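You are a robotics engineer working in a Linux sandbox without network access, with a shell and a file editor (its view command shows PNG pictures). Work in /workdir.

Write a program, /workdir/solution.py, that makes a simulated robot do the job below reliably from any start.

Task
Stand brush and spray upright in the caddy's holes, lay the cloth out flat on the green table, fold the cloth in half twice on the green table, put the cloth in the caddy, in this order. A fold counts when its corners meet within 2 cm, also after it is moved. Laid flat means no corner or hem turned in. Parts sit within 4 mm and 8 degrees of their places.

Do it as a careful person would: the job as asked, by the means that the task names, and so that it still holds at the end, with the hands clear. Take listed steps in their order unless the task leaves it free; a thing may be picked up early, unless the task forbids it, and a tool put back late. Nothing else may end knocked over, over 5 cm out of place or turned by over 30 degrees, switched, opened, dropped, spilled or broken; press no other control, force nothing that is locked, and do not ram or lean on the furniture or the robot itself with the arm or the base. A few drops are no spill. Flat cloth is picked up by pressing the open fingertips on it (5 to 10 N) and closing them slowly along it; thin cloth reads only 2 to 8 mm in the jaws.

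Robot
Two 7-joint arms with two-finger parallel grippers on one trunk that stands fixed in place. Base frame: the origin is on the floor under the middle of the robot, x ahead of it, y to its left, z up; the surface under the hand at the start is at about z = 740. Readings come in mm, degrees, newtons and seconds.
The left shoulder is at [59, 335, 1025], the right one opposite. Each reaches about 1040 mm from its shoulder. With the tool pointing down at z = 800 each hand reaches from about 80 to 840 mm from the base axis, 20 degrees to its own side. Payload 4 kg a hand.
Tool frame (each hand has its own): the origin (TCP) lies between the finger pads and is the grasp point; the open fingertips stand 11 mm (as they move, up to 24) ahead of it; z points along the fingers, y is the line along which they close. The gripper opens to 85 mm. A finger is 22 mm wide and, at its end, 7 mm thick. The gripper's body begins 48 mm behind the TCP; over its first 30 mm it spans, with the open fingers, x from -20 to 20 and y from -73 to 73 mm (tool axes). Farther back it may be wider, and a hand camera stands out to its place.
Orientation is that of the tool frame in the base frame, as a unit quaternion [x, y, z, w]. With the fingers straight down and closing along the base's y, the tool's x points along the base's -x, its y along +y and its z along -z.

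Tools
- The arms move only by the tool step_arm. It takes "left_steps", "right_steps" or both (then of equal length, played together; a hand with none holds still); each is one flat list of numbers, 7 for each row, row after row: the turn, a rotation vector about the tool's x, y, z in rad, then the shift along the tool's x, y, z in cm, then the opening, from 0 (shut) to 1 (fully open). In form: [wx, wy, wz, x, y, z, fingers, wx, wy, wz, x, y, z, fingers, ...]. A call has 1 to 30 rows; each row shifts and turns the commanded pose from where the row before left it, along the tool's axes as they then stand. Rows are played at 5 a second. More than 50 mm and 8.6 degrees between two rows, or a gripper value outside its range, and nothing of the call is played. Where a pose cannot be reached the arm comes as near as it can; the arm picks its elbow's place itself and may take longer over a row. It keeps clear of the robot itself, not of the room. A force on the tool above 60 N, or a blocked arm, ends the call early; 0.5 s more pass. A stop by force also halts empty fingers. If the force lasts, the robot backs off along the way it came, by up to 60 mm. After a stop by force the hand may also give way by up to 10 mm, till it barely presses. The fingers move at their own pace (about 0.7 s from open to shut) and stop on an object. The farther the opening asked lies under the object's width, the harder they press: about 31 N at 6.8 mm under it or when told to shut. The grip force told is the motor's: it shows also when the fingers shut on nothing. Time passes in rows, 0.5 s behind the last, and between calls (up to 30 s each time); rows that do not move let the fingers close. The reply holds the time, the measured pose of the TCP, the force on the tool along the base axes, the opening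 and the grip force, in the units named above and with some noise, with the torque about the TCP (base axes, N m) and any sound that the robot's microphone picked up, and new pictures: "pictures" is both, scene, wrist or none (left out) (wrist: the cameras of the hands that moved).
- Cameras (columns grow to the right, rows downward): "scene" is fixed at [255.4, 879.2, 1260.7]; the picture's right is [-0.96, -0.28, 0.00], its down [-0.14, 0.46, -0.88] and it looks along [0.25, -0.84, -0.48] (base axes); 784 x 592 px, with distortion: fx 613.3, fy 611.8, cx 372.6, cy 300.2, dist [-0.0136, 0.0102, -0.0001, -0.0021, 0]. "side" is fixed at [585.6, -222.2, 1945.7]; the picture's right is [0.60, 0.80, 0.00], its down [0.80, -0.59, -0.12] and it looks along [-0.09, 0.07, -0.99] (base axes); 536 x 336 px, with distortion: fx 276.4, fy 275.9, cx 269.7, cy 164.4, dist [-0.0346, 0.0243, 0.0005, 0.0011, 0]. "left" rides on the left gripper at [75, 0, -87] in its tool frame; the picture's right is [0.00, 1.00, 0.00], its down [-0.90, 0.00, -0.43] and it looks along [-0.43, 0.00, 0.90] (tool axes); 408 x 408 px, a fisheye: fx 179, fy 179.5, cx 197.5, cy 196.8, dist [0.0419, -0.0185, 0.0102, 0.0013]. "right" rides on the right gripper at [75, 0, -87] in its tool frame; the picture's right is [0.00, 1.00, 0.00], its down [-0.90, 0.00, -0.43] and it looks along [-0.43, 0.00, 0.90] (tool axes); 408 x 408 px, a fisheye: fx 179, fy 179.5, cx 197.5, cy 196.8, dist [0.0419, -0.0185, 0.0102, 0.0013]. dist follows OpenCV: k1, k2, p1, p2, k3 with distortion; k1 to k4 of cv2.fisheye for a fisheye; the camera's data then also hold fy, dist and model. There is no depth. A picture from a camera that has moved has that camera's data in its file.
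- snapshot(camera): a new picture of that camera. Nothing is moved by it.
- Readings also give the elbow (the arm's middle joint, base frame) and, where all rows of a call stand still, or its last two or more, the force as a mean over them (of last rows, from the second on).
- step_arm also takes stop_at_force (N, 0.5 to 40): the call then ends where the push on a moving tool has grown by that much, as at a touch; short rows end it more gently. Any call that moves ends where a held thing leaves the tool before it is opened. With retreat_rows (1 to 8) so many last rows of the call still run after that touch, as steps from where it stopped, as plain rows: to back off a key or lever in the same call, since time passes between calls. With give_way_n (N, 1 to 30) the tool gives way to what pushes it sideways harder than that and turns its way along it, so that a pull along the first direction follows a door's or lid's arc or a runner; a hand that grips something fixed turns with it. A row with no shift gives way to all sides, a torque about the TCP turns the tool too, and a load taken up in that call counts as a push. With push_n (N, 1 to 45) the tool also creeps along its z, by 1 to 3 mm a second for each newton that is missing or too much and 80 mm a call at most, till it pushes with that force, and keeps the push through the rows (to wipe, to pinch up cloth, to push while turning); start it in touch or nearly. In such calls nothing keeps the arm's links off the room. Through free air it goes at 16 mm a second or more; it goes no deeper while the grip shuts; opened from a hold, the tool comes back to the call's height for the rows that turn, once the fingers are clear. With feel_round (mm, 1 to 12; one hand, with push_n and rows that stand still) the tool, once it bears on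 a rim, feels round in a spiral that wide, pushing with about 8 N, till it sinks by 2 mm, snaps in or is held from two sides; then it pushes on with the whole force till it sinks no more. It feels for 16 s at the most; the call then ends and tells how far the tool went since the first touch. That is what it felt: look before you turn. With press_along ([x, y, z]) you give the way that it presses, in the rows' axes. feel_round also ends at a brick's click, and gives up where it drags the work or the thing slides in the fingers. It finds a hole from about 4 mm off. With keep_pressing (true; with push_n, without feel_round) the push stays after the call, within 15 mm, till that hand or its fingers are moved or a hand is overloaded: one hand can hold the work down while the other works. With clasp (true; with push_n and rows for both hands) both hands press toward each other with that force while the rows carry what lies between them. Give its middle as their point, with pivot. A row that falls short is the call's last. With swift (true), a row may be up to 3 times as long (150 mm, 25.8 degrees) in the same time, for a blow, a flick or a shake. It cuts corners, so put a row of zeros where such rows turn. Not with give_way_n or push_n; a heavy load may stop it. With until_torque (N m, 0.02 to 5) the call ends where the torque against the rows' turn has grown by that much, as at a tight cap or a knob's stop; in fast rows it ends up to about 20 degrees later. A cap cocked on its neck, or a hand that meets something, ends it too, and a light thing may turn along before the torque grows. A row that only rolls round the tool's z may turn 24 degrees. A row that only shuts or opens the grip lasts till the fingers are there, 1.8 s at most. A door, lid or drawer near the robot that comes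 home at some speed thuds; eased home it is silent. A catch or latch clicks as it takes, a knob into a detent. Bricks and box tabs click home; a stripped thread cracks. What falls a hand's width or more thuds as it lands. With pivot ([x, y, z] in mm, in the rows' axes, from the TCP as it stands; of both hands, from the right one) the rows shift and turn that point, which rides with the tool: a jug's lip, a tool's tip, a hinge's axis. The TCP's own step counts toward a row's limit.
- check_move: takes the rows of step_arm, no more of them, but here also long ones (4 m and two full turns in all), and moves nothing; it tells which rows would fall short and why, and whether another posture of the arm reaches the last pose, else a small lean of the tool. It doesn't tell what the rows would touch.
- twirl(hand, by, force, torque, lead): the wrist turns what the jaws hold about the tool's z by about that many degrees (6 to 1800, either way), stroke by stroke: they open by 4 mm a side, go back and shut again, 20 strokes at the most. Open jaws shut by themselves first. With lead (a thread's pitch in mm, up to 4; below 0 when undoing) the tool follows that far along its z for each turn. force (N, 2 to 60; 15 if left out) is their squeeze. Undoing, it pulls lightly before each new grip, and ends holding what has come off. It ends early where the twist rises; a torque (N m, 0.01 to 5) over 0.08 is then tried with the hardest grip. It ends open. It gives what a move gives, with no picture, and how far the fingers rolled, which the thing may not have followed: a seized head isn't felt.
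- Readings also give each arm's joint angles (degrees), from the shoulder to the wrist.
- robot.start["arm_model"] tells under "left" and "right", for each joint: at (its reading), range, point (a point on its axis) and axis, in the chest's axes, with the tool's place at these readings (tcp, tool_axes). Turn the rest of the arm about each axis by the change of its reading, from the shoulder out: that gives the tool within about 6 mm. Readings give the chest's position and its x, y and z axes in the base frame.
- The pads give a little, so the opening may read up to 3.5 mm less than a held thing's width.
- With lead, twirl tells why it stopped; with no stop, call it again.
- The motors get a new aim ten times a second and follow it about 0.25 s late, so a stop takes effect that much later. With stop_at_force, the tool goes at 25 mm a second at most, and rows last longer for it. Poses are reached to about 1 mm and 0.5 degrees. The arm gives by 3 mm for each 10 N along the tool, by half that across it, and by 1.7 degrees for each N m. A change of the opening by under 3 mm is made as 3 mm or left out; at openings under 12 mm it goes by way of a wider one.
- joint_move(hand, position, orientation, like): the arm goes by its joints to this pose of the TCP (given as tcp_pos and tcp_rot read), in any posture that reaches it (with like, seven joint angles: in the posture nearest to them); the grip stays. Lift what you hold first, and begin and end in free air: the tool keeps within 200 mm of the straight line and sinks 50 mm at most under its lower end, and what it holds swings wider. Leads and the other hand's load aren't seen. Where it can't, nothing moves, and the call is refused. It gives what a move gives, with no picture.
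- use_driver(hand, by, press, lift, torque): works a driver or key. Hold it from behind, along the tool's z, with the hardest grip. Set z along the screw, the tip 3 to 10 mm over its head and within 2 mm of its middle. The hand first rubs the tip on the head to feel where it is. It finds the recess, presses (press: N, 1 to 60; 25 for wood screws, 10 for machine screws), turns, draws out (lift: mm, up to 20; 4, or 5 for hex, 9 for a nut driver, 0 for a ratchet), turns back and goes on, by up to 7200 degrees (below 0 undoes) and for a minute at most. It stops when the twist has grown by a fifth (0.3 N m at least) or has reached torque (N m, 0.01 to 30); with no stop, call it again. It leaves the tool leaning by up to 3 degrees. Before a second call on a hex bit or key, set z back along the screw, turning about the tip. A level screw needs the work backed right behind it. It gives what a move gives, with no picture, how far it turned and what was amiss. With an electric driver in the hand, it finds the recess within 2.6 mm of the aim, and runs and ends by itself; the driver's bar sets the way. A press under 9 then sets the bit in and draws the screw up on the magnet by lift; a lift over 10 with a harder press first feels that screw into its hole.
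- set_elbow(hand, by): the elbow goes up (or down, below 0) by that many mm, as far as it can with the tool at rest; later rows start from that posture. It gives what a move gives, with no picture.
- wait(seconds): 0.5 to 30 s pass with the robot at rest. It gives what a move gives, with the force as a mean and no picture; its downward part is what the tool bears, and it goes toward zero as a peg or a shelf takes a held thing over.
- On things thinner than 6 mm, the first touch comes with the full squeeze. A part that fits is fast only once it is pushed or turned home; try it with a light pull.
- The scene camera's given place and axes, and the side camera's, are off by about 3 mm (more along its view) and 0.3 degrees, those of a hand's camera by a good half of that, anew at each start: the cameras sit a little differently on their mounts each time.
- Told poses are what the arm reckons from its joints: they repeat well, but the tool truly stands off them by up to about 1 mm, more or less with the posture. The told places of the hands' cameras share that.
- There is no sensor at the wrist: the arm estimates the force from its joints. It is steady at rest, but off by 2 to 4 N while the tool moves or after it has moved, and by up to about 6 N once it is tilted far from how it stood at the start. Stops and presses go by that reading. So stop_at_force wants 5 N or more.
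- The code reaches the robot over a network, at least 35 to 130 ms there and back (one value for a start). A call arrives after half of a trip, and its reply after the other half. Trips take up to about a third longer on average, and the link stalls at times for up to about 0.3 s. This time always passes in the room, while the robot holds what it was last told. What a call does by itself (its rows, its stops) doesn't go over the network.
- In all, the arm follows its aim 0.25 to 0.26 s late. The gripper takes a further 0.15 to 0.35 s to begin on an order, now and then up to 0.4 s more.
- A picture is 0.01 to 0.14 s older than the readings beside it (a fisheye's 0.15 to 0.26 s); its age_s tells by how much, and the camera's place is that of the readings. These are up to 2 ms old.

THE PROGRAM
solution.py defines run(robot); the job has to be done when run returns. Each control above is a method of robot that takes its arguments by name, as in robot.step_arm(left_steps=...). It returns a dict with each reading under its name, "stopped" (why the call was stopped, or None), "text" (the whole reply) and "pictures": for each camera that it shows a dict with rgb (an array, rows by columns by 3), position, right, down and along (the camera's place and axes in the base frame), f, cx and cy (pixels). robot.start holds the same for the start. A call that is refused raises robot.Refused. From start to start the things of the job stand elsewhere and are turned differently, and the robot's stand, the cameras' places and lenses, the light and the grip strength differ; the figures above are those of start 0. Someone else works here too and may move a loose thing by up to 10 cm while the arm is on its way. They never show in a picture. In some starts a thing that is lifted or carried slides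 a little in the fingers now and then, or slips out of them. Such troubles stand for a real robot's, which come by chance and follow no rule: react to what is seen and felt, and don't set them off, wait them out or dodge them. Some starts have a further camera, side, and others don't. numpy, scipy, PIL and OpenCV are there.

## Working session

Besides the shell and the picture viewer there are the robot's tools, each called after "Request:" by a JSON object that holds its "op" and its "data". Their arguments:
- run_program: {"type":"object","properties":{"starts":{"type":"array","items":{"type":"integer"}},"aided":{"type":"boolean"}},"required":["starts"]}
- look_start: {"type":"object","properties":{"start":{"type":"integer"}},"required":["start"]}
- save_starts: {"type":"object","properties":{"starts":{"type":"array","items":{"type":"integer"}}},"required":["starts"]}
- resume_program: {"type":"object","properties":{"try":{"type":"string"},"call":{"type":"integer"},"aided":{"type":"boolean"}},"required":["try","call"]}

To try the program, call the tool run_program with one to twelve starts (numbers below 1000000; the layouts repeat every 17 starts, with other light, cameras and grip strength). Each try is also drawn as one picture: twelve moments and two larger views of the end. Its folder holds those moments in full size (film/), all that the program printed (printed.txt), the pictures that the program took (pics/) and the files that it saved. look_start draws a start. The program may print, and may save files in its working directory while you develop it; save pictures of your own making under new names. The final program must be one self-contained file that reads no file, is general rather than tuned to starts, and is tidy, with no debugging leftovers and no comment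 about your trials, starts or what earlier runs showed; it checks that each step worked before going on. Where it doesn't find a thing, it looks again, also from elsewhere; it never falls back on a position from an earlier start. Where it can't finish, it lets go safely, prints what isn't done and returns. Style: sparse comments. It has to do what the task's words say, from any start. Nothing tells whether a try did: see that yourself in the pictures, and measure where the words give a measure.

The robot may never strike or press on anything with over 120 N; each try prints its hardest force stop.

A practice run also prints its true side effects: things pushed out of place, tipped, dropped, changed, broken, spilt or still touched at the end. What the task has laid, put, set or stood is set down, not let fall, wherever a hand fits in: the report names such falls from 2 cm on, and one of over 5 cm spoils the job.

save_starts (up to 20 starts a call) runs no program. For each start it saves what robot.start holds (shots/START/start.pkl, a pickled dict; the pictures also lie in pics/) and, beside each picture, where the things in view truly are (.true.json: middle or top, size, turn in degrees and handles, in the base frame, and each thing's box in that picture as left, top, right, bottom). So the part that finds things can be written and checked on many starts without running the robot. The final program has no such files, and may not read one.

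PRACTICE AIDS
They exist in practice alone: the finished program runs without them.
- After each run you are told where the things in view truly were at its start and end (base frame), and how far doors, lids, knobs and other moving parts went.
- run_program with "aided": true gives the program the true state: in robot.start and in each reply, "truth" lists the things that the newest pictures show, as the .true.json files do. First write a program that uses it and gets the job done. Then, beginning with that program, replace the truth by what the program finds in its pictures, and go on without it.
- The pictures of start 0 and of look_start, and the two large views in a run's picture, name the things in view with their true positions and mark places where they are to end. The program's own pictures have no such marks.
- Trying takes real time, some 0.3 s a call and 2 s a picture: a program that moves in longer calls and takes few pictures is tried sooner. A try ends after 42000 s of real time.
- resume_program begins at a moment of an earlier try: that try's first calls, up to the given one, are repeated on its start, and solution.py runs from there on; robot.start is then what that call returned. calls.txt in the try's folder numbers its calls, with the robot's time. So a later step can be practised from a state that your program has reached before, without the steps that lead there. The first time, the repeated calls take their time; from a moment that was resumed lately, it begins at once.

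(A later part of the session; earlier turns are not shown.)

```bash
cd /workdir; mkdir -p dev/old/r051; cp dev/*.py dev/old/r051/; python3 b3.py 051 | cut -c1-700
```

```text
## 129 
 A0.18 03first#48 weak 6.8:7 w4.1:11 04hang 05hang t335 06tentA#75 w2.4:32 t244
 A0.82 st37 17,36,38|75,4,16 B43 07relay1#87 w2.4:33/2.4:32
 A0.85 st13 36,41,29|5,5,12 08wipe 36@0
 A0.86 st11 42,37,28|5,8,8 09relay-1#105 w2.4:33/2.4:32
 A0.94 st11 sk18 19,7,22|-2,5,4 10wipe 22@179
 A0.95 st8 sk19 19,7,7|-3,6,4 11wipe 19@-179
 A0.97 st4 5,5,9|0,4,5 camera [-0.4  1.6] true [-0.3  2.1] edge -1.0
 A0.96 st4 6,6,9|0,6,6 12slant#139 13slant#141 raised? -44:0.4/0.0 45:-0.8/0.0 -134:0.9/0.0 135:1.5/0.0 !#143 right , : row 1 14halve#143 line 91 w2.4:33/2.4:32
 A0.49 st3 [156, 156, 316, 316] gaps[6, 10] 15quarter#155 16overhang#164 over 26 24:1 18:-1 <scoop 318> w2.4:32 depth 15.89 <down 26>
 A0.25 st3 [154, 156, 158, 159] gaps[3, 7, 9, 12, 13, 15] 17stow#177 18overhang#186 over 26 25:5 18:9 19:-3 23:4 <scoop 15> weak 5.3:3 w4.1:32 <in 22> JM
 A0.25 st3 [158, 158, 159, 161] gaps[3, 6, 9, 13, 14, 17] 19end4#203 in hole? brush 0.60 ([478.0, -291.0, 801.0], 0) in hole? spray 0.66 ([478.0, -370.0, 800.0], 0) end real 2903.36 t 429.60 done 6
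## 130 
 A0.19 03first#37 w2.0:30 04hang t343 05tentA#53 w2.0:20 t260
 A0.84 st36 57,30,16|10,28,10 06wipe 57@0
 A0.94 st8 6,9,10|18,10,6 07wipe 18@93
 A0.95 st9 10,10,7|5,4,10 camera [-0.3  1.5] true [0.3 2.1] edge -1.4
 A0.94 st8 12,12,8|5,7,12 08slant#88 09slant#90 raised? -42:-0.6/0.0 47:8.5/7.0 -132:6.6/6.0 137:0.8/0.0 !#92 right , : row 1 10halve#92 line -179 w2.4:30/2.4:31
 A0.49 st3 [154, 155, 310, 319] gaps[6, 10] 11quarter#104 12overhang#113 over 22 17:9 25:0 <scoop 322> w2.4:30 depth 16.68 <down 22>
 A0.24 st3 [152, 157, 157, 160] gaps[3, 5, 6, 6, 7, 8] 13stow#125 14overhang#134 over 26 20:-2 22:-1 24:2 21:-6 <scoop 9> w4.0:30 <in 16>
 A0.24 st2 [152, 155, 156, 161] gaps[5, 5, 5, 6, 6, 8] 15end4#148 in hole? brush 0.48 ([578.0, -340.0, 801.0], 0) in hole? spray 0.60 ([578.0, -421.0, 800.0], 0) end real 1815.05 t 299.60 done 6
## 131 
 A0.19 03first#39 weak 5.6:8 w4.5:35 04hang 05hang t345 06tentA#65 07hang t349 08tentB#78 w0.0:27 09hang t341 10tentA#95 weak 3.5:8 w2.8:30 t265
 A0.73 st31 65,76,129|5,4,5 B38 11relay1#108 w3.5:35/2.1:35 JM
 A0.77 st20 111,60,44|-1,4,4 12relay-1#121 w2.4:34/2.4:35
 A0.78 st19 93,62,62|3,4,-2 13relay-1#132 w3.8:34/2.8:34
 A0.68 st17 125,96,78|10,5,1 14wipe 125@-178
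 A0.75 st21 101,68,71|6,2,-1 B7 15relay1#150 w8.4:17/2.4:34
 A0.77 st16 96,63,64|2,5,-1 16wipe 96@3
 A0.92 st20 sk28 40,12,19|5,4,3 B6 17wipe 40@2
 A0.92 st18 sk31 46,13,15|6,2,7 B17 18first#175 w2.4:35 19hang t373 20tentB#192 w2.4:35 t270
 A0.74 st16 60,63,90|6,22,16 B9 21wipe 90@-3
 A0.80 st17 59,55,56|3,9,-1 B7 22wipe 59@0
 A0.82 st12 56,45,48|9,11,1 B17 23wipe 48@1
 A0.83 st11 57,43,40|9,10,0 B17 24wipe 40@0
 A0.83 st12 58,43,41|10,10,1 B17 25wipe 43@0
 A0.83 st12 57,43,40|9,10,1 B17 26first#239 w2.1:34 27hang t343 28tentA#256 weak 5.6:7 w3.5:34 t222
 A0.46 st150 [32, 44, 410, 424] 29first#269 w2.4:34 30hang t349 31tentB#286 w2.1:34 t269
 A0.73 st11 53,80,113|6,7,-4 32relay-1#298 weak 2.8:4 w2.4:34/3.5:10
 A0.81 st7 67,60,41|3,4,4 33wipe 67@177
 A0.94 st5 3,12,24|3,4,6 34wipe 24@176
 A0.97 st4 4,8,3|2,3,4 camera [2.4 4.2] true [4.3 3.8] edge 0.5
 A0.96 st4 5,9,4|3,5,6 35slant#333 36slant#335 raised? -48:9.4/10.0 41:1.6/3.0 -138:0.3/1.0 131:0.0/0.0 !#337 left , : row 1 37halve#337 line 86 w2.4:35/2.4:34
 A0.50 st2 [156, 157, 318, 319] gaps[6, 9] 38quarter#349 39overhang#358 over 26 20:-5 22:2 <scoop 317> w2.4:34 depth 17.96 <down 17>
 A0.25 st3 [154, 156, 159, 162] gaps[3, 6, 6, 7, 10, 13] 40stow#371 41overhang#380 over 29 20:6 16:-11 24:-1 23:1 <scoop 17> w3.8:34 <in 22> JM
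 A0.24 st3 [154, 155, 158, 160] gaps[4, 7, 8, 9, 12, 15] 42end4#396 in hole? brush 0.43 ([479.0, -289.0, 801.0], 0) in hole? spray 0.61 ([478.0, -370.0, 800.0], 0) end real 6792.35 t 878.00 done 6
## 132 
 A0.18 03first#37 w7.2:15 04hang 05hang 06hang 07hang t366 08tentA#80 w1.9:33 t239
 A0.63 st33 24,51,65|102,78,41 09relay1#92 w1.9:33/2.3:33
 A0.80 st6 57,58,61|6,4,-1 10wipe 61@1
 A0.96 st5 18,8,2|9,5,4 11wipe 18@0
 A0.97 st4 2,6,6|10,7,3 camera [1.3 3.4] true [3.1 3.4] edge -0.9
 A0.96 st4 3,6,7|11,8,4 12slant#126 13slant#128 raised? -43:-0.1/0.0 46:1.7/1.0 -133:0.7/1.0 136:6.3/3.0 !#130 right , : row 1 14halve#130 line 91 weak 2.7:9 2.7:4 w2.3:25/2.3:25
 A0.49 st3 [155, 155, 314, 316] gaps[6, 6] 15quarter#143 16overhang#152 over 25 26:2 24:-2 <scoop 318> w2.3:32 depth 18.77 <down 18>
 A0.24 st3 [152, 155, 159, 159] gaps[5, 7, 8, 8, 8, 11] 17stow#164 18overhang#173 over 28 20:-3 21:-2 26:1 25:8 <scoop 10> w4.2:33 <in 17>
 A0.24 st3 [146, 154, 157, 161] gaps[4, 5, 7, 7, 7, 9] 19end4#187 in hole? brush 0.35 ([528.0, -340.0, 801.0], 0) in hole? spray 0.56 ([527.0, -421.0, 800.0], 0) end real 2894.51 t 393.20 done 6
## 133 
 A0.20 03first#48 w9.9:36 04hang 05hang t356 06tentA#74 w2.0:37 t242
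 A0.71 st31 24,52,68|50,45,59 B14 07wipe 68@5
 A0.82 st40 16,31,23|34,21,47 B24 08wipe 47@85
 A0.89 st18 16,20,12|33,12,22 B25 09relay1#100 w2.4:36/2.4:36
 A0.90 st14 55,18,23|23,10,6 B26 10relay1#111 w2.4:36/2.4:36
 A0.86 st16 29,36,47|36,9,4 B25 11wipe 47@3
 A0.91 st14 sk20 26,13,18|36,9,2 B24 12wipe 36@-91
 A0.92 st15 17,14,12|37,11,5 B23 13wipe 37@87
 A0.92 st16 sk29 19,14,33|14,8,5 B23 14wipe 33@-1
 A0.92 st13 14,12,39|15,9,9 B21 15wipe 39@179
 A0.93 st18 sk24 17,12,37|12,4,9 B27 16first#157 w2.4:37 17hang t365 18tentB#174 19hang t359 20tentA#186 w2.0:36 t240
 A0.77 st19 34,24,13|70,34,35 B8 21wipe 70@91
 A0.78 st20 36,25,18|77,27,27 B8 22relay1#205 w2.4:36/8.5:31
 A0.85 st13 23,40,70|20,10,-4 B26 23wipe 70@0
 A0.86 st18 24,36,48|15,12,7 B25 24wipe 48@-1
 A0.90 st16 17,15,39|19,17,8 B23 25relay1#231 w2.4:37/6.5:29
 A0.83 st14 31,49,60|24,14,13 B25 26relay1#242 w2.4:36/2.7:36
 A0.78 st14 72,65,60|30,7,6 B25 27relay1#253 weak 7.5:8 w4.1:36/3.7:36
 A0.62 st15 128,112,115|38,9,9 B27 28first#265 weak 6.5:9 w4.8:37 29hang t335 30tentB#283 w2.0:37 t251
 A0.71 st15 68,76,120|39,17,12 B27 31wipe 120@-7
 A0.73 st15 65,68,97|43,21,2 B25 32wipe 97@-6
 A0.73 st14 66,69,93|47,22,3 B25 33relay1#309 w2.7:36/4.1:36
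 A0.66 st16 96,94,105|38,18,7 B25 34relay1#320 w3.1:36/3.7:37 JM
 A0.64 st14 112,102,106|36,15,8 B26 35relay1#333 weak 7.5:9 4.8:3 w4.4:36/3.7:37
 A0.61 st14 137,106,110|34,17,8 B26 36first#345 w2.4:36 37hang t316 38tentA#362 w2.0:36 t233
 A0.73 st13 27,37,59|83,37,39 B7 39wipe 83@-98
 A0.74 st14 26,35,57|78,37,39 B8 40wipe 57@4
 A0.81 st24 20,15,41|78,27,19 B9 41end0#388 TROUBLE cap end real 7558.08 t 910.10 done 2
## 134 
## 135 
 A0.18 03first#36 weak 3.2:8 w2.8:27 04hang 05hang t345 06tentA#61 w2.0:27 t250
 A0.76 st40 13,26,38|70,45,23 B10 07wipe 70@-92
 A0.77 st44 12,29,40|71,46,21 B8 08relay1#80 weak 2.8:6 w2.4:27/8.8:27
 A0.81 st14 53,52,59|6,11,-1 09wipe 59@0
 A0.94 st14 sk20 13,7,16|11,8,22 B24 10relay-1#99 w8.8:28/2.4:27
 A0.80 st14 48,59,80|5,3,24 B25 11wipe 80@176
 A0.94 st14 sk20 19,10,25|4,6,22 B24 12relay-1#117 w9.7:22/2.4:28
 A0.81 st14 50,55,85|3,2,12 B23 13wipe 85@178
 A0.94 st14 21,11,28|4,5,17 B24 14relay-1#135 w9.7:24/2.4:27
 A0.81 st14 47,54,78|3,3,20 B24 15wipe 78@177
 A0.94 st14 sk21 18,11,23|3,5,21 B24 16first#153 w2.4:27 17hang t371 18tentB#170 weak 2.4:9 w2.0:27 t252
 A0.67 st11 92,67,55|46,50,31 19relay1#183 w9.9:25/4.1:28
 A0.78 st16 57,60,71|9,6,2 B8 20wipe 71@-17
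 A0.80 st14 52,47,69|13,12,8 B9 21relay-1#201 w8.4:27/2.8:27
 A0.91 st11 sk38 29,15,23|10,9,2 B10 22wipe 29@175
 A0.94 st9 sk20 8,9,22|8,11,4 23wipe 22@177
 A0.95 st8 sk22 10,7,8|7,10,4 camera [-0.7  0.7] true [0.6 2.9] edge -0.2
 A0.94 st8 sk23 13,7,9|9,10,5 24wipe 13@176
 A0.96 st7 sk20 3,5,8|8,9,4 25slant#242 26slant#244 raised? -47:-1.6/0.0 42:14.2/15.0 -137:2.0/2.0 132:0.4/0.0 27halve#245 line 177 w2.4:27/2.4:28
 A0.49 st3 [153, 156, 312, 318] gaps[9, 11] 28quarter#257 29overhang#266 over 23 18:8 26:-4 <scoop 320> w2.8:27 depth 17.79 <down 23>
 A0.24 st3 [155, 156, 157, 159] gaps[5, 6, 6, 6, 9, 12] 30stow#278 31overhang#287 over 28 21:-4 26:1 26:9 20:-7 <scoop 16> weak 4.8:7 w4.1:27 <in 32>
 A0.24 st2 [150, 156, 156, 162] gaps[7, 7, 8, 8, 13, 15] 32end4#302 in hole? brush 0.58 ([528.0, -340.0, 801.0], 0) in hole? spray 0.69 ([528.0, -419.0, 800.0], 0) end real 4779.57 t 668.00 done 6
## 136 
## 137 
 A0.15 03first#36 weak 5.5:6 w4.3:40 04hang 05hang t371 06tentA#61 w1.9:39 t235
 A0.40 st55 [161, 234, 265, 276] 07first#73 w1.7:39 08hang t393 09tentB#90 w1.9:39 t269
 A0.76 st8 83,68,68|3,10,10 B10 10relay-1#102 weak 5.3:6 w1.9:26/1.9:39
 A0.84 st8 45,46,45|6,1,3 11wipe 45@179
 A0.95 st5 6,10,24|4,3,4 12wipe 24@179
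 A0.97 st3 8,6,6|3,4,4 camera [2.3 1.7] true [3.4 3. ] edge -1.0
 A0.96 st2 9,6,6|4,4,5 13slant#137 14slant#139 raised? -45:3.1/4.0 45:0.3/2.0 -135:1.2/1.0 135:2.4/1.0 !#141 right , : row 1 15halve#141 line 90 w1.9:39/2.4:40
 A0.49 st3 [154, 154, 315, 318] gaps[6, 7] 16quarter#153 17overhang#162 over 23 22:6 23:-1 <scoop 317> w2.4:39 depth 19.08 <down 22>
 A0.24 st2 [153, 154, 154, 159] gaps[4, 6, 6, 8, 9, 14] 18stow#174 19overhang#183 over 30 22:0 24:0 24:9 23:-7 <scoop 16> w4.1:39 <in 27>
 A0.24 st5 [152, 153, 156, 158] gaps[4, 6, 7, 9, 10, 16] 20end4#197 in hole? brush 0.43 ([528.0, -240.0, 801.0], 0) in hole? spray 0.43 ([527.0, -320.0, 800.0], 0) end real 3112.67 t 440.90 done 6
## 138 
 A0.17 03first#37 w8.8:21 04hang 05hang t336 06tentA#62 w2.1:26 t238
 A0.95 st8 14,5,10|7,4,16 07wipe 14@3
 A0.97 st6 3,3,10|6,5,9 camera [-0.   5.2] true [-0.2  4.7] edge 0.3
 A0.96 st7 4,4,12|7,6,12 08slant#90 09slant#92 raised? -41:1.5/2.0 48:2.2/2.0 -131:0.4/0.0 138:1.2/0.0 10halve#93 line -176 w2.4:25/9.1:25
 A0.49 st4 [154, 155, 314, 317] gaps[6, 8] 11quarter#106 12overhang#115 over 24 26:-6 20:-4 <scoop 317> w2.8:25 depth 18.39 <down 20>
 A0.24 st3 [156, 156, 157, 158] gaps[4, 8, 9, 10, 10, 12] 13stow#128 14overhang#137 over 26 26:5 22:7 23:-2 21:2 <scoop 12> weak 5.2:2 w3.8:25 <in 17> JM
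 A0.24 st3 [155, 155, 157, 160] gaps[3, 8, 9, 10, 10, 13] 15end4#154 in hole? brush 0.44 ([478.0, -291.0, 801.0], 0) in hole? spray 0.54 ([478.0, -371.0, 800.0], 0) end real 2118.31 t 324.70 done 6
## 139 
 A0.22 st40 03first#37 weak 6.0:5 w3.6:40 04hang 05hang t359 06tentA#65 w1.6:40 t270
 A0.93 st12 15,10,26|5,7,15 07wipe 26@-2
 A0.96 st10 10,4,0|7,7,7 camera [-0.7  0.7] true [-0.8  0.8] edge -0.4
 A0.95 st10 11,6,3|8,8,7 08slant#93 09slant#95 raised? -48:-0.1/0.0 41:3.3/3.0 -138:-5.9/0.0 131:-1.2/0.0 10halve#96 line 176 w2.4:41/2.4:40
 A0.49 st5 [150, 154, 316, 316] gaps[3, 12] 11quarter#108 12overhang#117 over 24 23:3 21:1 <scoop 318> w2.4:40 depth 20.13 <down 19>
 A0.24 st2 [154, 155, 155, 160] gaps[5, 7, 11, 12, 12, 14] 13stow#129 14overhang#138 over 28 23:-1 12:2 22:-3 24:2 <scoop 14> w4.0:33 <in 20>
 A0.25 st7 [151, 156, 163, 165] gaps[6, 8, 8, 9, 12, 13] 15end4#152 in hole? brush 0.45 ([528.0, -290.0, 801.0], 0) in hole? spray 0.57 ([527.0, -369.0, 800.0], 0) end real 2048.63 t 315.50 done 6
## 140 
 A0.18 03first#40 weak 6.3:8 w4.8:25 04hang 05hang t334 06tentA#68 w2.3:25 t268
 A0.85 st14 8,40,76|4,3,12 07relay1#80 w2.3:26/2.3:25
 A0.86 st11 56,40,23|6,5,-1 08wipe 56@-5
 A0.97 st8 2,3,13|10,7,-2 09wipe 13@-2
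 A0.98 st6 8,2,1|8,5,-4 camera [2.7 0.8] true [1.9 1.4] edge 0.4 JM
 A0.97 st7 8,1,1|10,6,-2 10slant#116 11slant#118 raised? -47:0.2/0.0 42:2.3/0.0 -137:-2.2/0.0 132:5.0/3.0 12halve#119 line -3 w2.3:25/2.3:26
 A0.50 st4 [157, 159, 319, 319] gaps[9, 11] 13quarter#131 14overhang#140 over 22 26:-4 18:0 <scoop 322> w2.3:26 depth 15.97 <down 22>
 A0.25 st3 [158, 158, 160, 161] gaps[4, 5, 6, 10, 10, 13] 15stow#153 16overhang#162 over 24 20:2 18:0 20:6 23:6 <scoop 14> weak 5.2:4 w4.0:25 <in 12>
 A0.25 st3 [155, 156, 157, 162] gaps[4, 5, 5, 9, 10, 12] 17end4#177 in hole? brush 0.47 ([527.0, -291.0, 801.0], 0) in hole? spray 0.42 ([528.0, -369.0, 800.0], 0) end real 2486.68 t 383.10 done 6
```

```bash
cd /workdir; cut -c1-260 runs/051_start134/log.txt; sed -E 's/ j\[[^]]*\]//g' runs/051_start136/log.txt | cut -c1-240
```

```text
  #1 t=1.7 {'hand': 'left', 'by': 200} | l [463.9, 283.6, 1071.0] F[-1.0, 1.0, -0.6] w85.1 g0.0 j[-19, 16, -34, 86, 9, 81, 164] left hand out of reach, approached as far as the arm can: row 1
  #2 t=3.3 {'hand': 'right', 'by': 200} | r [515.9, -172.1, 1010.0] F[0.6, 0.9, 0.7] w85.1 g0.1 j[6, 27, -20, 80, 9, 75, 153] right hand out of reach, approached as far as the arm can: row 1
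  #3 t=7.6  | l [482.9, 199.8, 1098.1] F[-1.2, 1.8, -0.2] w85.1 g0.0 j[9, 18, -11, 75, 4, 87, 17] | r [523.2, -210.5, 1068.6] F[-0.5, 1.4, -0.1] w85.1 g0.0 j[20, 23, 8, 73, -4, 84, 26]
  #4 t=12.0  | l [500.2, 125.1, 1121.7] F[-0.9, 1.9, -0.1] w85.1 g0.0 j[31, 24, 11, 62, -5, 94, -111] | r [529.9, -245.1, 1121.9] F[0.8, -1.0, 1.5] w85.1 g0.1 j[31, 25, 36, 64, -14, 95, -89]
table (184, 888, -438, 450) caddy [ 349.5 -282.8] 0.00 {1: np.float64(11.5), -1: np.float64(16.0)} true [535.0, 10.0, 740.0] [370.0, -280.0, 757.0]
  #8 t=14.1  | l [500.1, 124.8, 1122.8] F[-1.0, 1.2, 0.0] w85.1 g0.0 j[31, 24, 11, 62, -5, 94, -111] | r [529.6, -245.0, 1122.8] F[0.7, -1.4, 1.6] w85.1 g0.1 j[31, 24, 36, 65, -14, 95, -89]
  #12 t=16.2  | l [588.9, 186.0, 1123.3] F[-0.8, 2.2, 0.1] w85.1 g0.1 j[20, 35, 13, 44, -7, 102, -102] | r [619.9, -185.6, 1122.9] F[1.4, 0.0, 1.5] w85.1 g0.0 j[24, 42, 33, 32, -23, 109, -96]
  #16 t=18.8  | l [410.0, 74.9, 1124.2] F[-0.8, 2.6, 0.7] w85.1 g0.1 j[42, 16, 9, 73, -3, 91, -124] | r [440.0, -294.9, 1122.7] F[0.3, -1.3, 1.7] w85.1 g0.0 j[36, 10, 38, 83, -6, 89, -88]
  #20 t=20.8  | l [500.7, 124.5, 1122.1] F[-0.5, 1.2, 0.4] w85.1 g0.1 j[32, 24, 12, 62, -5, 94, -111] | r [530.7, -245.7, 1122.3] F[-0.4, -0.5, 0.3] w85.1 g0.1 j[31, 25, 37, 64, -15, 95, -88]
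TROUBLE the brush is not to be seen
  #24 t=23.2  | l [399.4, 370.3, 1041.4] F[-0.4, 1.4, -0.2] w85.1 g0.0 j[8, 6, 17, 102, -2, 73, -51] | r [399.1, -290.0, 1040.7] F[1.9, -0.4, 0.6] w85.1 g0.0 j[35, 6, 32, 102, -3, 73, -63]
end real 82.77 t 23.20 done 0
  #1 t=1.2 {'hand': 'left', 'by': 200} | l [497.1, 220.3, 1013.2] F[0.4, -0.3, 0.2] w85.1 g0.0 left hand out of reach, approached as far as the arm can: row 1
  #2 t=5.6  | l [498.5, 169.9, 1069.9] F[-0.5, -1.4, -0.7] w85.1 g0.0 | r [425.6, -398.5, 1103.4] F[-0.9, 0.0, 1.9] w85.1 g0.1
  #3 t=9.9  | l [500.4, 124.9, 1120.6] F[0.4, 0.5, -1.2] w85.1 g0.2 | r [530.1, -245.2, 1122.3] F[0.6, 1.2, 0.4] w85.1 g0.0
table (184, 880, -486, 398) caddy [ 346.5 -333. ] -0.38 {1: np.float64(11.5), -1: np.float64(16.0)} true [535.0, -40.0, 740.0] [370.0, -330.0, 757.0]
== 01 brush call=6 t=9.9 real=25 true [[493, 81, 741], [446, 158, 741], [357, 249, 741], [337, 211, 741]] top 796.0 open 0.23
  #7 t=13.1  | r [617.8, -362.3, 909.9] F[0.3, 0.7, 2.3] w85.1 g0.0
   hover brush [ 617.4 -362.7] -> [ 624.4 -363.9] true ([624.0, -362.0, 797.0], 0)
  #9 t=14.5  | r [624.2, -364.0, 890.0] F[3.1, 0.7, 2.6] w52.4 g0.0
  #10 t=17.8 {'stop_at_force': 9} | r [624.5, -364.1, 820.2] F[1.7, 0.2, 1.5] w52.1 g0.1
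   at grip [ 624.4 -363.9] -> [ 624.1 -363. ] 0.82 true ([624.0, -362.0, 797.0], 0)
  #12 t=19.9  | r [624.5, -364.1, 820.1] F[1.8, 0.2, 1.5] w27.7 g37.3
   gripped [ 624.5 -364.1  820.1] -> [ 624.2 -363.1  740. ] true ([624.0, -362.0, 798.0], 0)
  #14 t=22.8  | r [479.8, -237.9, 867.9] F[0.7, 0.5, 0.3] w27.7 g37.4
   slip [-0.8 -2.5] 0.92 ([480.0, -236.0, 845.0], 0)
   hole [ 479.3 -293.9] -> [ 477.7 -292. ] 12.50 0.38 true [ 477.5 -290. ] ([480.0, -236.0, 845.0], 0)
  #16 t=24.6  | r [478.7, -292.0, 868.2] F[1.0, 1.5, 2.2] w27.7 g38.0
  #17 t=27.2 {'stop_at_force': 6} | r [478.3, -292.0, 824.1] F[0.8, -0.2, 4.1] w27.7 g37.8 stopped in row 2 (right hand): the force on the tool changed by as much as was asked; the commanded pose now lies on the row's line, as far along as 
   seat height -0.00 at [0.  0.4]
  #18 t=31.2  | r [478.2, -292.1, 920.3] F[2.3, 1.2, 1.1] w85.1 g0.0
   in hole? brush 0.61 ([478.0, -290.0, 801.0], 0)
== 02 spray call=19 t=31.2 real=92 true [[493, 81, 741], [446, 158, 741], [357, 249, 741], [337, 211, 741]] top 796.0 open 0.23
  #20 t=37.2  | r [599.3, -178.8, 910.3] F[1.2, -1.1, 4.2] w85.1 g0.1
   hover spray [ 599.8 -179. ] -> [ 602.7 -171.1] true ([603.0, -174.0, 796.0], 0)
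  #22 t=38.6  | r [602.3, -170.9, 890.3] F[0.7, 2.7, 1.7] w61.9 g0.0
  #23 t=42.4 {'stop_at_force': 9} | r [603.3, -170.7, 806.6] F[-0.2, 0.4, 2.4] w61.9 g0.2
   at grip [ 602.7 -171.1] -> [ 603.1 -171.3] 0.59 true ([603.0, -174.0, 796.0], 0)
  #25 t=44.9  | r [603.2, -170.7, 806.8] F[-0.2, 0.3, 2.5] w33.8 g36.7
   gripped [ 603.2 -170.7  806.8] -> [ 602.7 -171.3  740. ] true ([603.0, -174.0, 796.0], 0)
  #27 t=47.1  | r [548.2, -320.8, 855.0] F[0.1, 0.6, 0.9] w23.2 g0.0 stopped in row 8 (right hand): the held thing left the tool; the commanded pose is now the measured one
  #28 t=53.4  | l [500.0, 125.3, 1122.8] F[0.4, -1.5, -0.6] w85.1 g0.1 | r [530.0, -245.9, 1123.7] F[1.4, -0.4, 2.3] w85.1 g0.0
== 03 spray call=31 t=53.4 real=147 true [[493, 81, 741], [446, 158, 741], [357, 249, 741], [337, 211, 741]] top 796.0 open 0.23
  #32 t=56.2  | r [539.9, -352.0, 910.1] F[1.9, 2.1, 0.7] w85.1 g0.1
   hover spray [ 540.6 -351.2  256.2] -> [ 544.4 -350.3  250.6] true ([544.0, -350.0, 757.0], 90)
  #34 t=57.6  | r [539.4, -363.8, 798.5] F[-1.2, 0.8, 4.1] w60.4 g0.1
  #35 t=59.1 {'stop_at_force': 9} | r [540.6, -363.9, 788.1] F[-0.7, 0.9, 3.0] w60.4 g1.1 stopped in row 1 (right hand): the force on the tool changed by as much as was asked; the commanded pose now lies on the row's line, as far along as t
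  #36 t=61.0  | r [540.6, -362.5, 792.8] F[-0.6, 2.0, 10.0] w25.5 g1.4
  #37 t=63.8  | l [500.0, 124.8, 1123.0] F[1.0, -1.5, -0.5] w85.1 g0.0 | r [526.4, -245.1, 1118.1] F[-0.1, 0.2, 1.6] w85.1 g0.2
== 04 spray call=40 t=63.8 real=178 true [[493, 81, 741], [446, 158, 741], [357, 249, 741], [337, 211, 741]] top 796.0 open 0.23
  #41 t=66.7  | r [538.6, -350.1, 910.1] F[0.0, 0.6, 0.6] w85.1 g0.1
   hover spray [ 540.  -350.4  258.8] -> [ 543.2 -350.6  254.4] true ([544.0, -350.0, 757.0], 90)
  #43 t=68.1  | r [540.3, -364.6, 799.4] F[0.8, 0.5, 3.2] w60.4 g0.1
  #44 t=69.3 {'stop_at_force': 9} | r [540.0, -364.9, 793.8] F[1.9, 1.4, 1.5] w60.4 g0.1 stopped in row 1 (right hand): the force on the tool changed by as much as was asked; the commanded pose now lies on the row's line, as far along as th
  #45 t=71.3  | r [541.7, -364.9, 798.3] F[-0.1, 1.4, 8.2] w25.5 g0.0
  #46 t=74.0  | l [500.0, 125.0, 1123.0] F[1.0, 0.7, -0.3] w85.1 g0.0 | r [528.0, -245.0, 1118.6] F[0.2, 1.5, 1.0] w85.1 g0.0
== 05 spray call=49 t=74.0 real=206 true [[493, 81, 741], [446, 158, 741], [357, 249, 741], [337, 211, 741]] top 796.0 open 0.23
  #50 t=81.1  | r [539.4, -313.4, 910.4] F[1.0, 1.7, 1.9] w85.1 g0.1
   hover spray [ 540.2 -312.8  113.8] -> [ 542.  -313.3  111.2] true ([555.0, -350.0, 757.0], 90)
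  #52 t=82.5  | r [539.2, -297.0, 813.1] F[-1.5, -0.4, 30.0] w60.4 g0.8
  #53 t=83.6 {'stop_at_force': 9} | r [539.1, -297.5, 813.7] F[-0.2, 1.8, 5.9] w60.4 g0.1 stopped in row 1 (right hand): the force on the tool changed by as much as was asked; the commanded pose now lies on the row's line, as far along as t
  #54 t=85.5  | r [537.7, -299.1, 813.6] F[0.5, 0.0, 5.5] w33.8 g34.5
  #55 t=89.2  | l [301.2, 420.2, 1099.8] F[-0.1, -0.2, -0.5] w85.1 g0.0 | r [537.3, -299.2, 978.8] F[0.2, 3.1, -0.8] w34.6 g34.9
  #56 t=94.5  | r [589.3, -84.5, 866.0] F[0.4, 2.0, 3.4] w33.1 g29.9
  #57 t=97.6 {'stop_at_force': 6} | r [589.7, -84.7, 803.5] F[-0.6, 1.5, 1.5] w33.1 g30.8
  #58 t=101.4  | r [539.1, -108.3, 970.1] F[0.6, 1.3, 0.5] w85.1 g0.2
  #59 t=107.1  | l [499.0, 126.2, 1123.6] F[1.3, -1.0, -1.1] w85.1 g0.1 | r [530.2, -245.2, 1123.7] F[0.9, 1.9, 1.1] w85.1 g0.0
== 06 spray call=62 t=107.1 real=304 true [[493, 81, 741], [446, 158, 741], [357, 249, 741], [337, 211, 741]] top 796.0 open 0.23
  #63 t=109.8  | r [592.2, -354.1, 909.5] F[2.6, 3.0, 0.1] w85.1 g0.0
   hover spray [ 592.5 -353.5  268.8] -> [ 596.  -352.3  265.6] true ([596.0, -352.0, 757.0], 90)
  #65 t=111.1  | r [595.0, -367.2, 799.5] F[2.4, 0.6, 2.3] w60.4 g0.0
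  #66 t=112.8 {'stop_at_force': 9} | r [594.9, -365.5, 769.2] F[1.9, 0.5, 2.8] w60.4 g0.1
  #67 t=114.8  | r [594.7, -365.6, 769.2] F[1.4, 1.1, 2.3] w33.4 g38.9
  #68 t=118.1  | l [300.3, 419.9, 1099.1] F[0.3, -1.8, 1.1] w85.1 g0.1 | r [593.7, -366.5, 980.1] F[0.1, 0.5, 0.9] w33.4 g37.6
  #69 t=123.7  | r [629.6, -64.1, 864.9] F[0.3, 1.3, 1.0] w33.4 g37.9
  #70 t=125.9 {'stop_at_force': 6} | r [629.8, -64.7, 836.5] F[-1.5, 1.0, 2.0] w33.4 g37.8 stopped in row 2 (right hand): the force on the tool changed by as much as was asked; the commanded pose now lies on the row's line, as far along as 
  #71 t=129.2  | r [578.3, -88.9, 970.6] F[-0.1, 2.5, 1.7] w84.7 g0.1
  #72 t=134.1  | l [498.8, 124.7, 1124.3] F[1.1, 0.4, -0.6] w85.1 g0.0 | r [530.8, -244.4, 1122.7] F[1.8, 0.4, 0.3] w84.7 g0.0
== 07 spray call=75 t=134.1 real=383 true [[493, 81, 741], [446, 158, 741], [357, 249, 741], [337, 211, 741]] top 796.0 open 0.23
  #76 t=137.2  | r [678.9, -139.1, 910.4] F[-0.8, 0.6, 1.6] w84.7 g0.0
   hover spray [ 678.4 -139.1  302.5] -> [ 681.4 -137.4  300. ] true ([681.0, -138.0, 757.0], 90)
  #78 t=138.4  | r [687.8, -150.1, 799.6] F[0.1, 0.0, 3.8] w60.0 g0.1
  #79 t=140.2 {'stop_at_force': 9} | r [689.2, -150.0, 769.2] F[1.1, 0.5, 2.1] w60.0 g0.1
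  #80 t=142.6  | r [689.3, -149.9, 769.4] F[1.2, 0.3, 2.2] w33.8 g37.8
  #81 t=144.4  | l [498.7, 124.8, 1124.4] F[0.1, -0.1, 0.6] w85.1 g0.0 | r [688.1, -149.7, 971.7] F[0.0, 1.0, 0.6] w24.7 g0.0 heard: thud stopped in row 5 (right hand): the held thing left the tool; the commanded pose is now the measured on
  #82 t=149.6  | r [628.3, -63.7, 865.3] F[-0.5, 2.6, 0.1] w25.5 g0.1
  #83 t=152.7  | r [576.9, -88.5, 970.9] F[0.1, 0.3, 1.0] w85.1 g0.1
TROUBLE the spray does not stand in its hole
  #84 t=156.6  | l [399.4, 329.8, 1040.0] F[-0.1, -1.7, 0.2] w85.1 g0.1 | r [401.7, -330.8, 1038.8] F[2.2, -0.3, 3.0] w85.1 g0.0
end real 439.57 t 156.60 done 1
```

```bash
cd /workdir; cat dev/see.py
```

```text
# ---------------------------------------------------------------- seeing the solid things

def ramp(x, lo, hi):
    return np.clip((x - lo) / (hi - lo), 0, 1)


def climb(worth, x, steps, rounds):
    """Coordinate search with steps that halve."""
    x, best = np.array(x, float), worth(x)
    for k in range(rounds):
        for _ in range(6):
            start = best
            for move in np.r_[np.diag(steps), -np.diag(steps)] / 2 ** k:
                value = worth(x + move)
                if value > best:
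                    x, best = x + move, value
            if best == start:
                break
    return x, best


class Sight:
    """A picture sorted into colours."""

    def __init__(self, cam, gripping=False):
        self.cam = cam
        f = cv2.GaussianBlur(cam.rgb, (0, 0), 0.7)
        s, r, b = tints(f)
        self.green = ramp(r, 0.02, 0.045) * ramp(b, 0, 0.025) * ramp(f[..., 0], 40, 85)
        self.white = ramp(r, 0.045, 0.025) * ramp(np.abs(r) + np.abs(b), 0.1, 0.06) * ramp(f[..., 0], 90, 130)
        glare = f[..., 1] > 0.985 * f.max()
        self.green[glare] = (ramp(r, 0.006, 0.018) * ramp(b, 0.003, 0.012))[glare]
        self.white[glare] = ramp(np.abs(r) + np.abs(b), 0.03, 0.012)[glare]
        teal = ramp(r, 0.08, 0.18) * ramp(r * s, 25, 45) * ramp(b, -0.05, -0.02) * ramp(b, 0.11, 0.08)
        black = ramp(f[..., 1], 105, 55) * ramp(r * s, 45, 30) * ramp(b * s, -15, -5)
        brown = ramp(r, 0, -0.04) * ramp(r, -0.2, -0.15) * ramp(b, 0.01, 0.03) * ramp(s, 420, 360)
        self.gain = {"white": self.white - self.green, "teal": teal - self.green - 0.3 * self.white,
                     "black": black - self.green - self.white, "brown": brown - self.green - self.white}
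        self.bare = ramp(blueness(f), 0.06, 0.03)
        if cam.fish and not gripping:
            u, v = ((np.arange(n) - c) / cam.f[0] for n, c in zip((cam.w, cam.h), cam.c))
            fingers = ((v[:, None] > 0.09) & (np.abs(u) > 0.29)) | (v[:, None] > 0.5)
            for gain in self.gain.values():
                gain[fingers & (gain > 0)] = 0

    def plan(self, layer, box, z, res):
        uv = self.cam.project(plan_grid(box, z, res)).astype(np.float32)
        return cv2.remap(layer, uv[..., 0], uv[..., 1], cv2.INTER_LINEAR)

    def spots(self, colour, z):
        """Where the patches of a colour would lie at a height, the largest first."""
        _, _, stats, centres = cv2.connectedComponentsWithStats((self.gain[colour] > 0.5).astype(np.uint8))
        order = [k for k in np.argsort(-stats[:, 4]) if k and stats[k, 4] > 8]
        return self.cam.on_plane(centres[order], z)[:, :2]

    def match(self, solids, fine=4):
        """The number of pixels that bear out these convex solids, and the number that they cover where no cloth is."""
        solids = sorted(solids, key=lambda s: -norm(s[0].mean(0) - self.cam.p))
        shapes = [self.cam.project(pts) for pts, _ in solids]
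        lo = np.clip(np.concatenate(shapes).min(0), 0, (self.cam.w, self.cam.h)).astype(int)
        hi = np.clip(np.concatenate(shapes).max(0) + 2, 0, (self.cam.w, self.cam.h)).astype(int)
        if (hi <= lo).any():
            return 0.0, 0.0
        drawn = np.zeros((hi - lo)[::-1] * fine, np.uint8)
        for k, uv in enumerate(shapes, 1):
            corners = np.round(((uv - lo + 0.5) * fine - 0.5) * 16).astype(np.int32)
            cv2.fillConvexPoly(drawn, cv2.convexHull(corners), k, shift=4)
        good = whole = 0.0
        for k, (_, colour) in enumerate(solids, 1):
            if colour:
                cover = cv2.resize((drawn == k).astype(np.uint8) * 255, tuple(map(int, hi - lo)), interpolation=cv2.INTER_AREA) / 255
                good += float((cover * self.gain[colour][lo[1]:hi[1], lo[0]:hi[0]]).sum())
                whole += float((cover * self.bare[lo[1]:hi[1], lo[0]:hi[0]]).sum())
        return good, whole


def borne_out(sights, solids):
    return sum(s.match(solids)[0] for s in sights)


def share_seen(sights, solids):
    return max(good / (whole + 1.0) for good, whole in (s.match(solids) for s in sights))


def find_table(sights):
    """Near, far, right and left edge of the green top."""
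    box, res = (100, 1150, -750, 750), 4
    green = np.max([s.plan(s.green, box, TOP, res) for s in sights], 0) > 0.6
    green = cv2.morphologyEx(green.astype(np.uint8), cv2.MORPH_OPEN, disc(2))
    n, labels, stats, _ = cv2.connectedComponentsWithStats(green)
    if n < 2 or stats[1:, 4].max() * res ** 2 < 2 * SIDE ** 2:
        return None
    green = labels == 1 + np.argmax(stats[1:, 4])
    xs, ys = (np.flatnonzero(n > 0.15 * n.max()) * res for n in (green.sum(1), green.sum(0)))
    return box[0] + int(xs[0]), box[0] + int(xs[-1]), box[2] + int(ys[0]), box[2] + int(ys[-1])


def left_edge(cam, near, rim=4.5):
    """Where the top ends near a place on its left edge; the green shows a rim's width beyond that."""
    box, res = (near[0] - 70, near[0] + 70, near[1] - 16, near[1] + 24), 0.5
    across = plan_view(cam, box, TOP, res).mean(0)
    across -= across[-12:].mean(0)
    green = across[:12].mean(0)
    return box[2] + res * np.clip(across @ green / (green @ green), 0, 1).sum() - rim


class Caddy:
    """A square tray with a block on one side, in which are the two holes."""
    HALF, WALL, FLOOR, BLOCK, REACH, APART = 107.5, 22.0, 4.0, 34.0, 132.5, 40.0

    def __init__(self, x, y, yaw):
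        self.centre, self.yaw = vec(x, y), yaw

    def at(self, ahead, left):
        d = toward(self.yaw)
        return self.centre + d * ahead + perp(d) * left

    def hole(self, side):
        return self.at(self.REACH, side * self.APART)

    def room(self, xy):
        """How far a place lies outside the tray; below 0 within it."""
        d = toward(self.yaw)
        return max(abs((xy - self.centre) @ d), abs((xy - self.centre) @ perp(d))) - self.HALF

    def solids(self):
        boxes = ((-self.HALF, self.HALF, self.HALF, self.WALL), (self.HALF, self.HALF + 50, 75, self.BLOCK))
        return [(np.array([P(self.at(a, b), TOP + z) for a in np.linspace(a0, a1, 4) for b in np.linspace(-w, w, 4) for z in (0, top)]),
                 "white") for a0, a1, w, top in boxes]

    def refit(self, sight):
        x, _ = climb(lambda x: sight.match(Caddy(*x).solids(), 2)[0], (*self.centre, self.yaw), (6, 6, 3), 4)
        return Caddy(*x)

    @staticmethod
    def find(sight, box):
        white = ndimage.binary_fill_holes(sight.plan(sight.white, box, TOP + 20, 3) > 0.5)
        white = cv2.morphologyEx(white.astype(np.uint8), cv2.MORPH_OPEN, disc(6))
        guesses = []
        for c in cv2.findContours(white, cv2.RETR_EXTERNAL, cv2.CHAIN_APPROX_SIMPLE)[0]:
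            if cv2.contourArea(c) * 9 > 15000:
                xy, _, yaw = cv2.minAreaRect((c[:, 0, ::-1] * 3 + vec(box[0], box[2])).astype(np.float32))
                guesses += [Caddy(*(xy - 25 * toward(a)), wrap(a)).refit(sight) for a in yaw + 90 * np.arange(4)]
        best = max(guesses, key=lambda c: share_seen([sight], c.solids()), default=None)
        return best if best and share_seen([sight], best.solids()) > 0.7 else None


def find_hole(cam, near, radii):
    """Middle, radius and clearness of the round dark hole near a place on the caddy's block."""
    res, span = 0.5, max(radii) + 11
    box = (near[0] - span, near[0] + span, near[1] - span, near[1] + span)
    light = cv2.GaussianBlur(np.log(plan_view(cam, box, TOP + Caddy.BLOCK, res).sum(-1) + 30), (0, 0), 1.0)
    best = None
    for radius in radii:
        n = int(radius / res) + 5
        out = np.hypot(*np.mgrid[-n:n + 1, -n:n + 1]) * res - radius
        inner, outer = np.exp(-(out + 1) ** 2), np.exp(-(out - 1) ** 2)
        edge = cv2.matchTemplate(light, (outer / outer.sum() - inner / inner.sum()).astype(np.float32), cv2.TM_CCORR)
        edge = cv2.resize(edge, None, fx=5, fy=5, interpolation=cv2.INTER_CUBIC)
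        k = np.array(np.unravel_index(edge.argmax(), edge.shape))
        if best is None or edge.max() > best[2]:
            best = (near - span + ((k - 2) / 5 + n) * res, radius, float(edge.max()))
    return best


class Item:
    """A round thing, as sections (from, radius, to, radius, colour) along its axis."""

    def __init__(self, name, bore, grip, heel, mark, sections):
        self.name, self.bore, self.grip, self.heel, self.mark, self.sections = name, bore, grip, heel, mark, sections
        self.radius, self.length = sections[0][1], sections[-1][2]

    def solids(self, foot, axis=UP, sunk=0):
        u = unit(np.cross(axis, vec(0.3, 0.5, 0.4)))
        turn = np.linspace(0, 2 * math.pi, 20, endpoint=False)[:, None]
        ring = np.cos(turn) * u + np.sin(turn) * np.cross(axis, u)
        return [(np.r_[foot + axis * max(a, sunk) + ring * ra, foot + axis * b + ring * rb], colour)
                for a, ra, b, rb, colour in self.sections]

    def pose(self, x):
        """Foot and axis: (x, y) stands for upright, (x, y, heading) for lying with its middle there."""
        if len(x) == 2:
            return P(x, TOP), UP
        axis = P(toward(x[2]), 0)
        return P(x, TOP + self.radius) - axis * self.length / 2, axis

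    def refit(self, sights, x):
        return climb(lambda x: borne_out(sights, self.solids(*self.pose(x))), x, (4, 4, 10)[:len(x)], 5)

    def foot_seen(self, cam, guess):
        """Where the foot is, from the edge of the lower end against a lighter ground."""
        red = cv2.GaussianBlur(cam.rgb[..., 0].copy(), (0, 0), 0.6)
        spread = math.acos(self.radius / norm((cam.p - guess)[:2]))
        turn = math.radians(heading(cam.p - guess)) + spread * np.r_[np.linspace(-1, 1, 25), [-1, 1] * 5]
        out = np.stack([np.cos(turn), np.sin(turn), 0 * turn], -1)
        rim = out * self.radius + np.r_[np.full(25, self.heel), np.linspace(5, 28, 10)][:, None] * UP

        def edge(xy):
            uv = cam.project(P(xy, guess[2]) + np.array([rim + out, rim - out]))
            outside, inside = ndimage.map_coordinates(red, [uv[..., 1], uv[..., 0]], order=1)
            return (outside - inside).mean()
        start = max((guess[:2] + (x, y) for x in range(-9, 10) for y in range(-9, 10)), key=edge)
        return P(climb(edge, start, (0.5, 0.5), 3)[0], guess[2])

    def slip_seen(self, sight, foot, hinge):
        """How far a held thing has slid down, and tilted about the fingers' line, from where its foot should be."""
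        def share(x):
            axis = rot(hinge, x[1]) @ UP
            return share_seen([sight], self.solids(foot + UP * self.grip - axis * (self.grip + x[0]), axis))
        return climb(share, (0, 0), (6, 4), 4)

    def find(self, sights, within):
        colour, height = self.mark
        upright = [xy for s in sights for xy in [p for p in s.spots(colour, TOP + height) if within(p)][:3]]
        lying = [(*(xy - toward(a) * (height - self.length / 2)), a) for s in sights
                 for xy in [p for p in s.spots(colour, TOP + self.radius) if within(p)][:3] for a in range(0, 360, 20)]
        fits = [self.refit(sights, max(guesses, key=lambda x: borne_out(sights, self.solids(*self.pose(x)))))
                for guesses in (upright, lying) if guesses]
        x = max((fit for fit in fits if within(fit[0][:2])), key=lambda fit: fit[1], default=[None])[0]
        return x if x is not None and share_seen(sights, self.solids(*self.pose(x))) > 0.45 else None


BRUSH = Item("brush", bore=13.0, grip=80.0, heel=0.0, mark=("brown", 103),
             sections=[(0, 12, 70, 12, "black"), (70, 12, 82, 12, None), (82, 11, 105, 16, "brown"), (105, 16, 115, 9, "brown")])
SPRAY = Item("spray", bore=17.0, grip=67.0, heel=4.0, mark=("teal", 42),
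             sections=[(0, 17, 76, 17, "teal"), (76, 17, 83, 11, "teal"), (83, 11, 112, 11, "white")])
```

```bash
cd /workdir; ls runs/051_start134/pics | grep png | tr '\n' ' '; python3 - <<'E'
import cv2,glob,numpy as np
fs=sorted(glob.glob('/workdir/runs/051_start134/pics/*.png'))
r=[cv2.imread(f) for f in fs if 'right' in f][:4]; l=[cv2.imread(f) for f in fs if 'left' in f][:4]
cv2.imwrite('/tmp/m.png',np.vstack([np.hstack(r),np.hstack(l)]))
E
```

```text
000_left.png 000_right.png 000_scene.png 000_side.png 006_right.png 007_left.png 008_scene.png 010_right.png 011_left.png 012_scene.png 014_right.png 015_left.png 016_scene.png 018_right.png 019_left.png 020_scene.png 022_right.png 023_left.png 024_scene.png 
```

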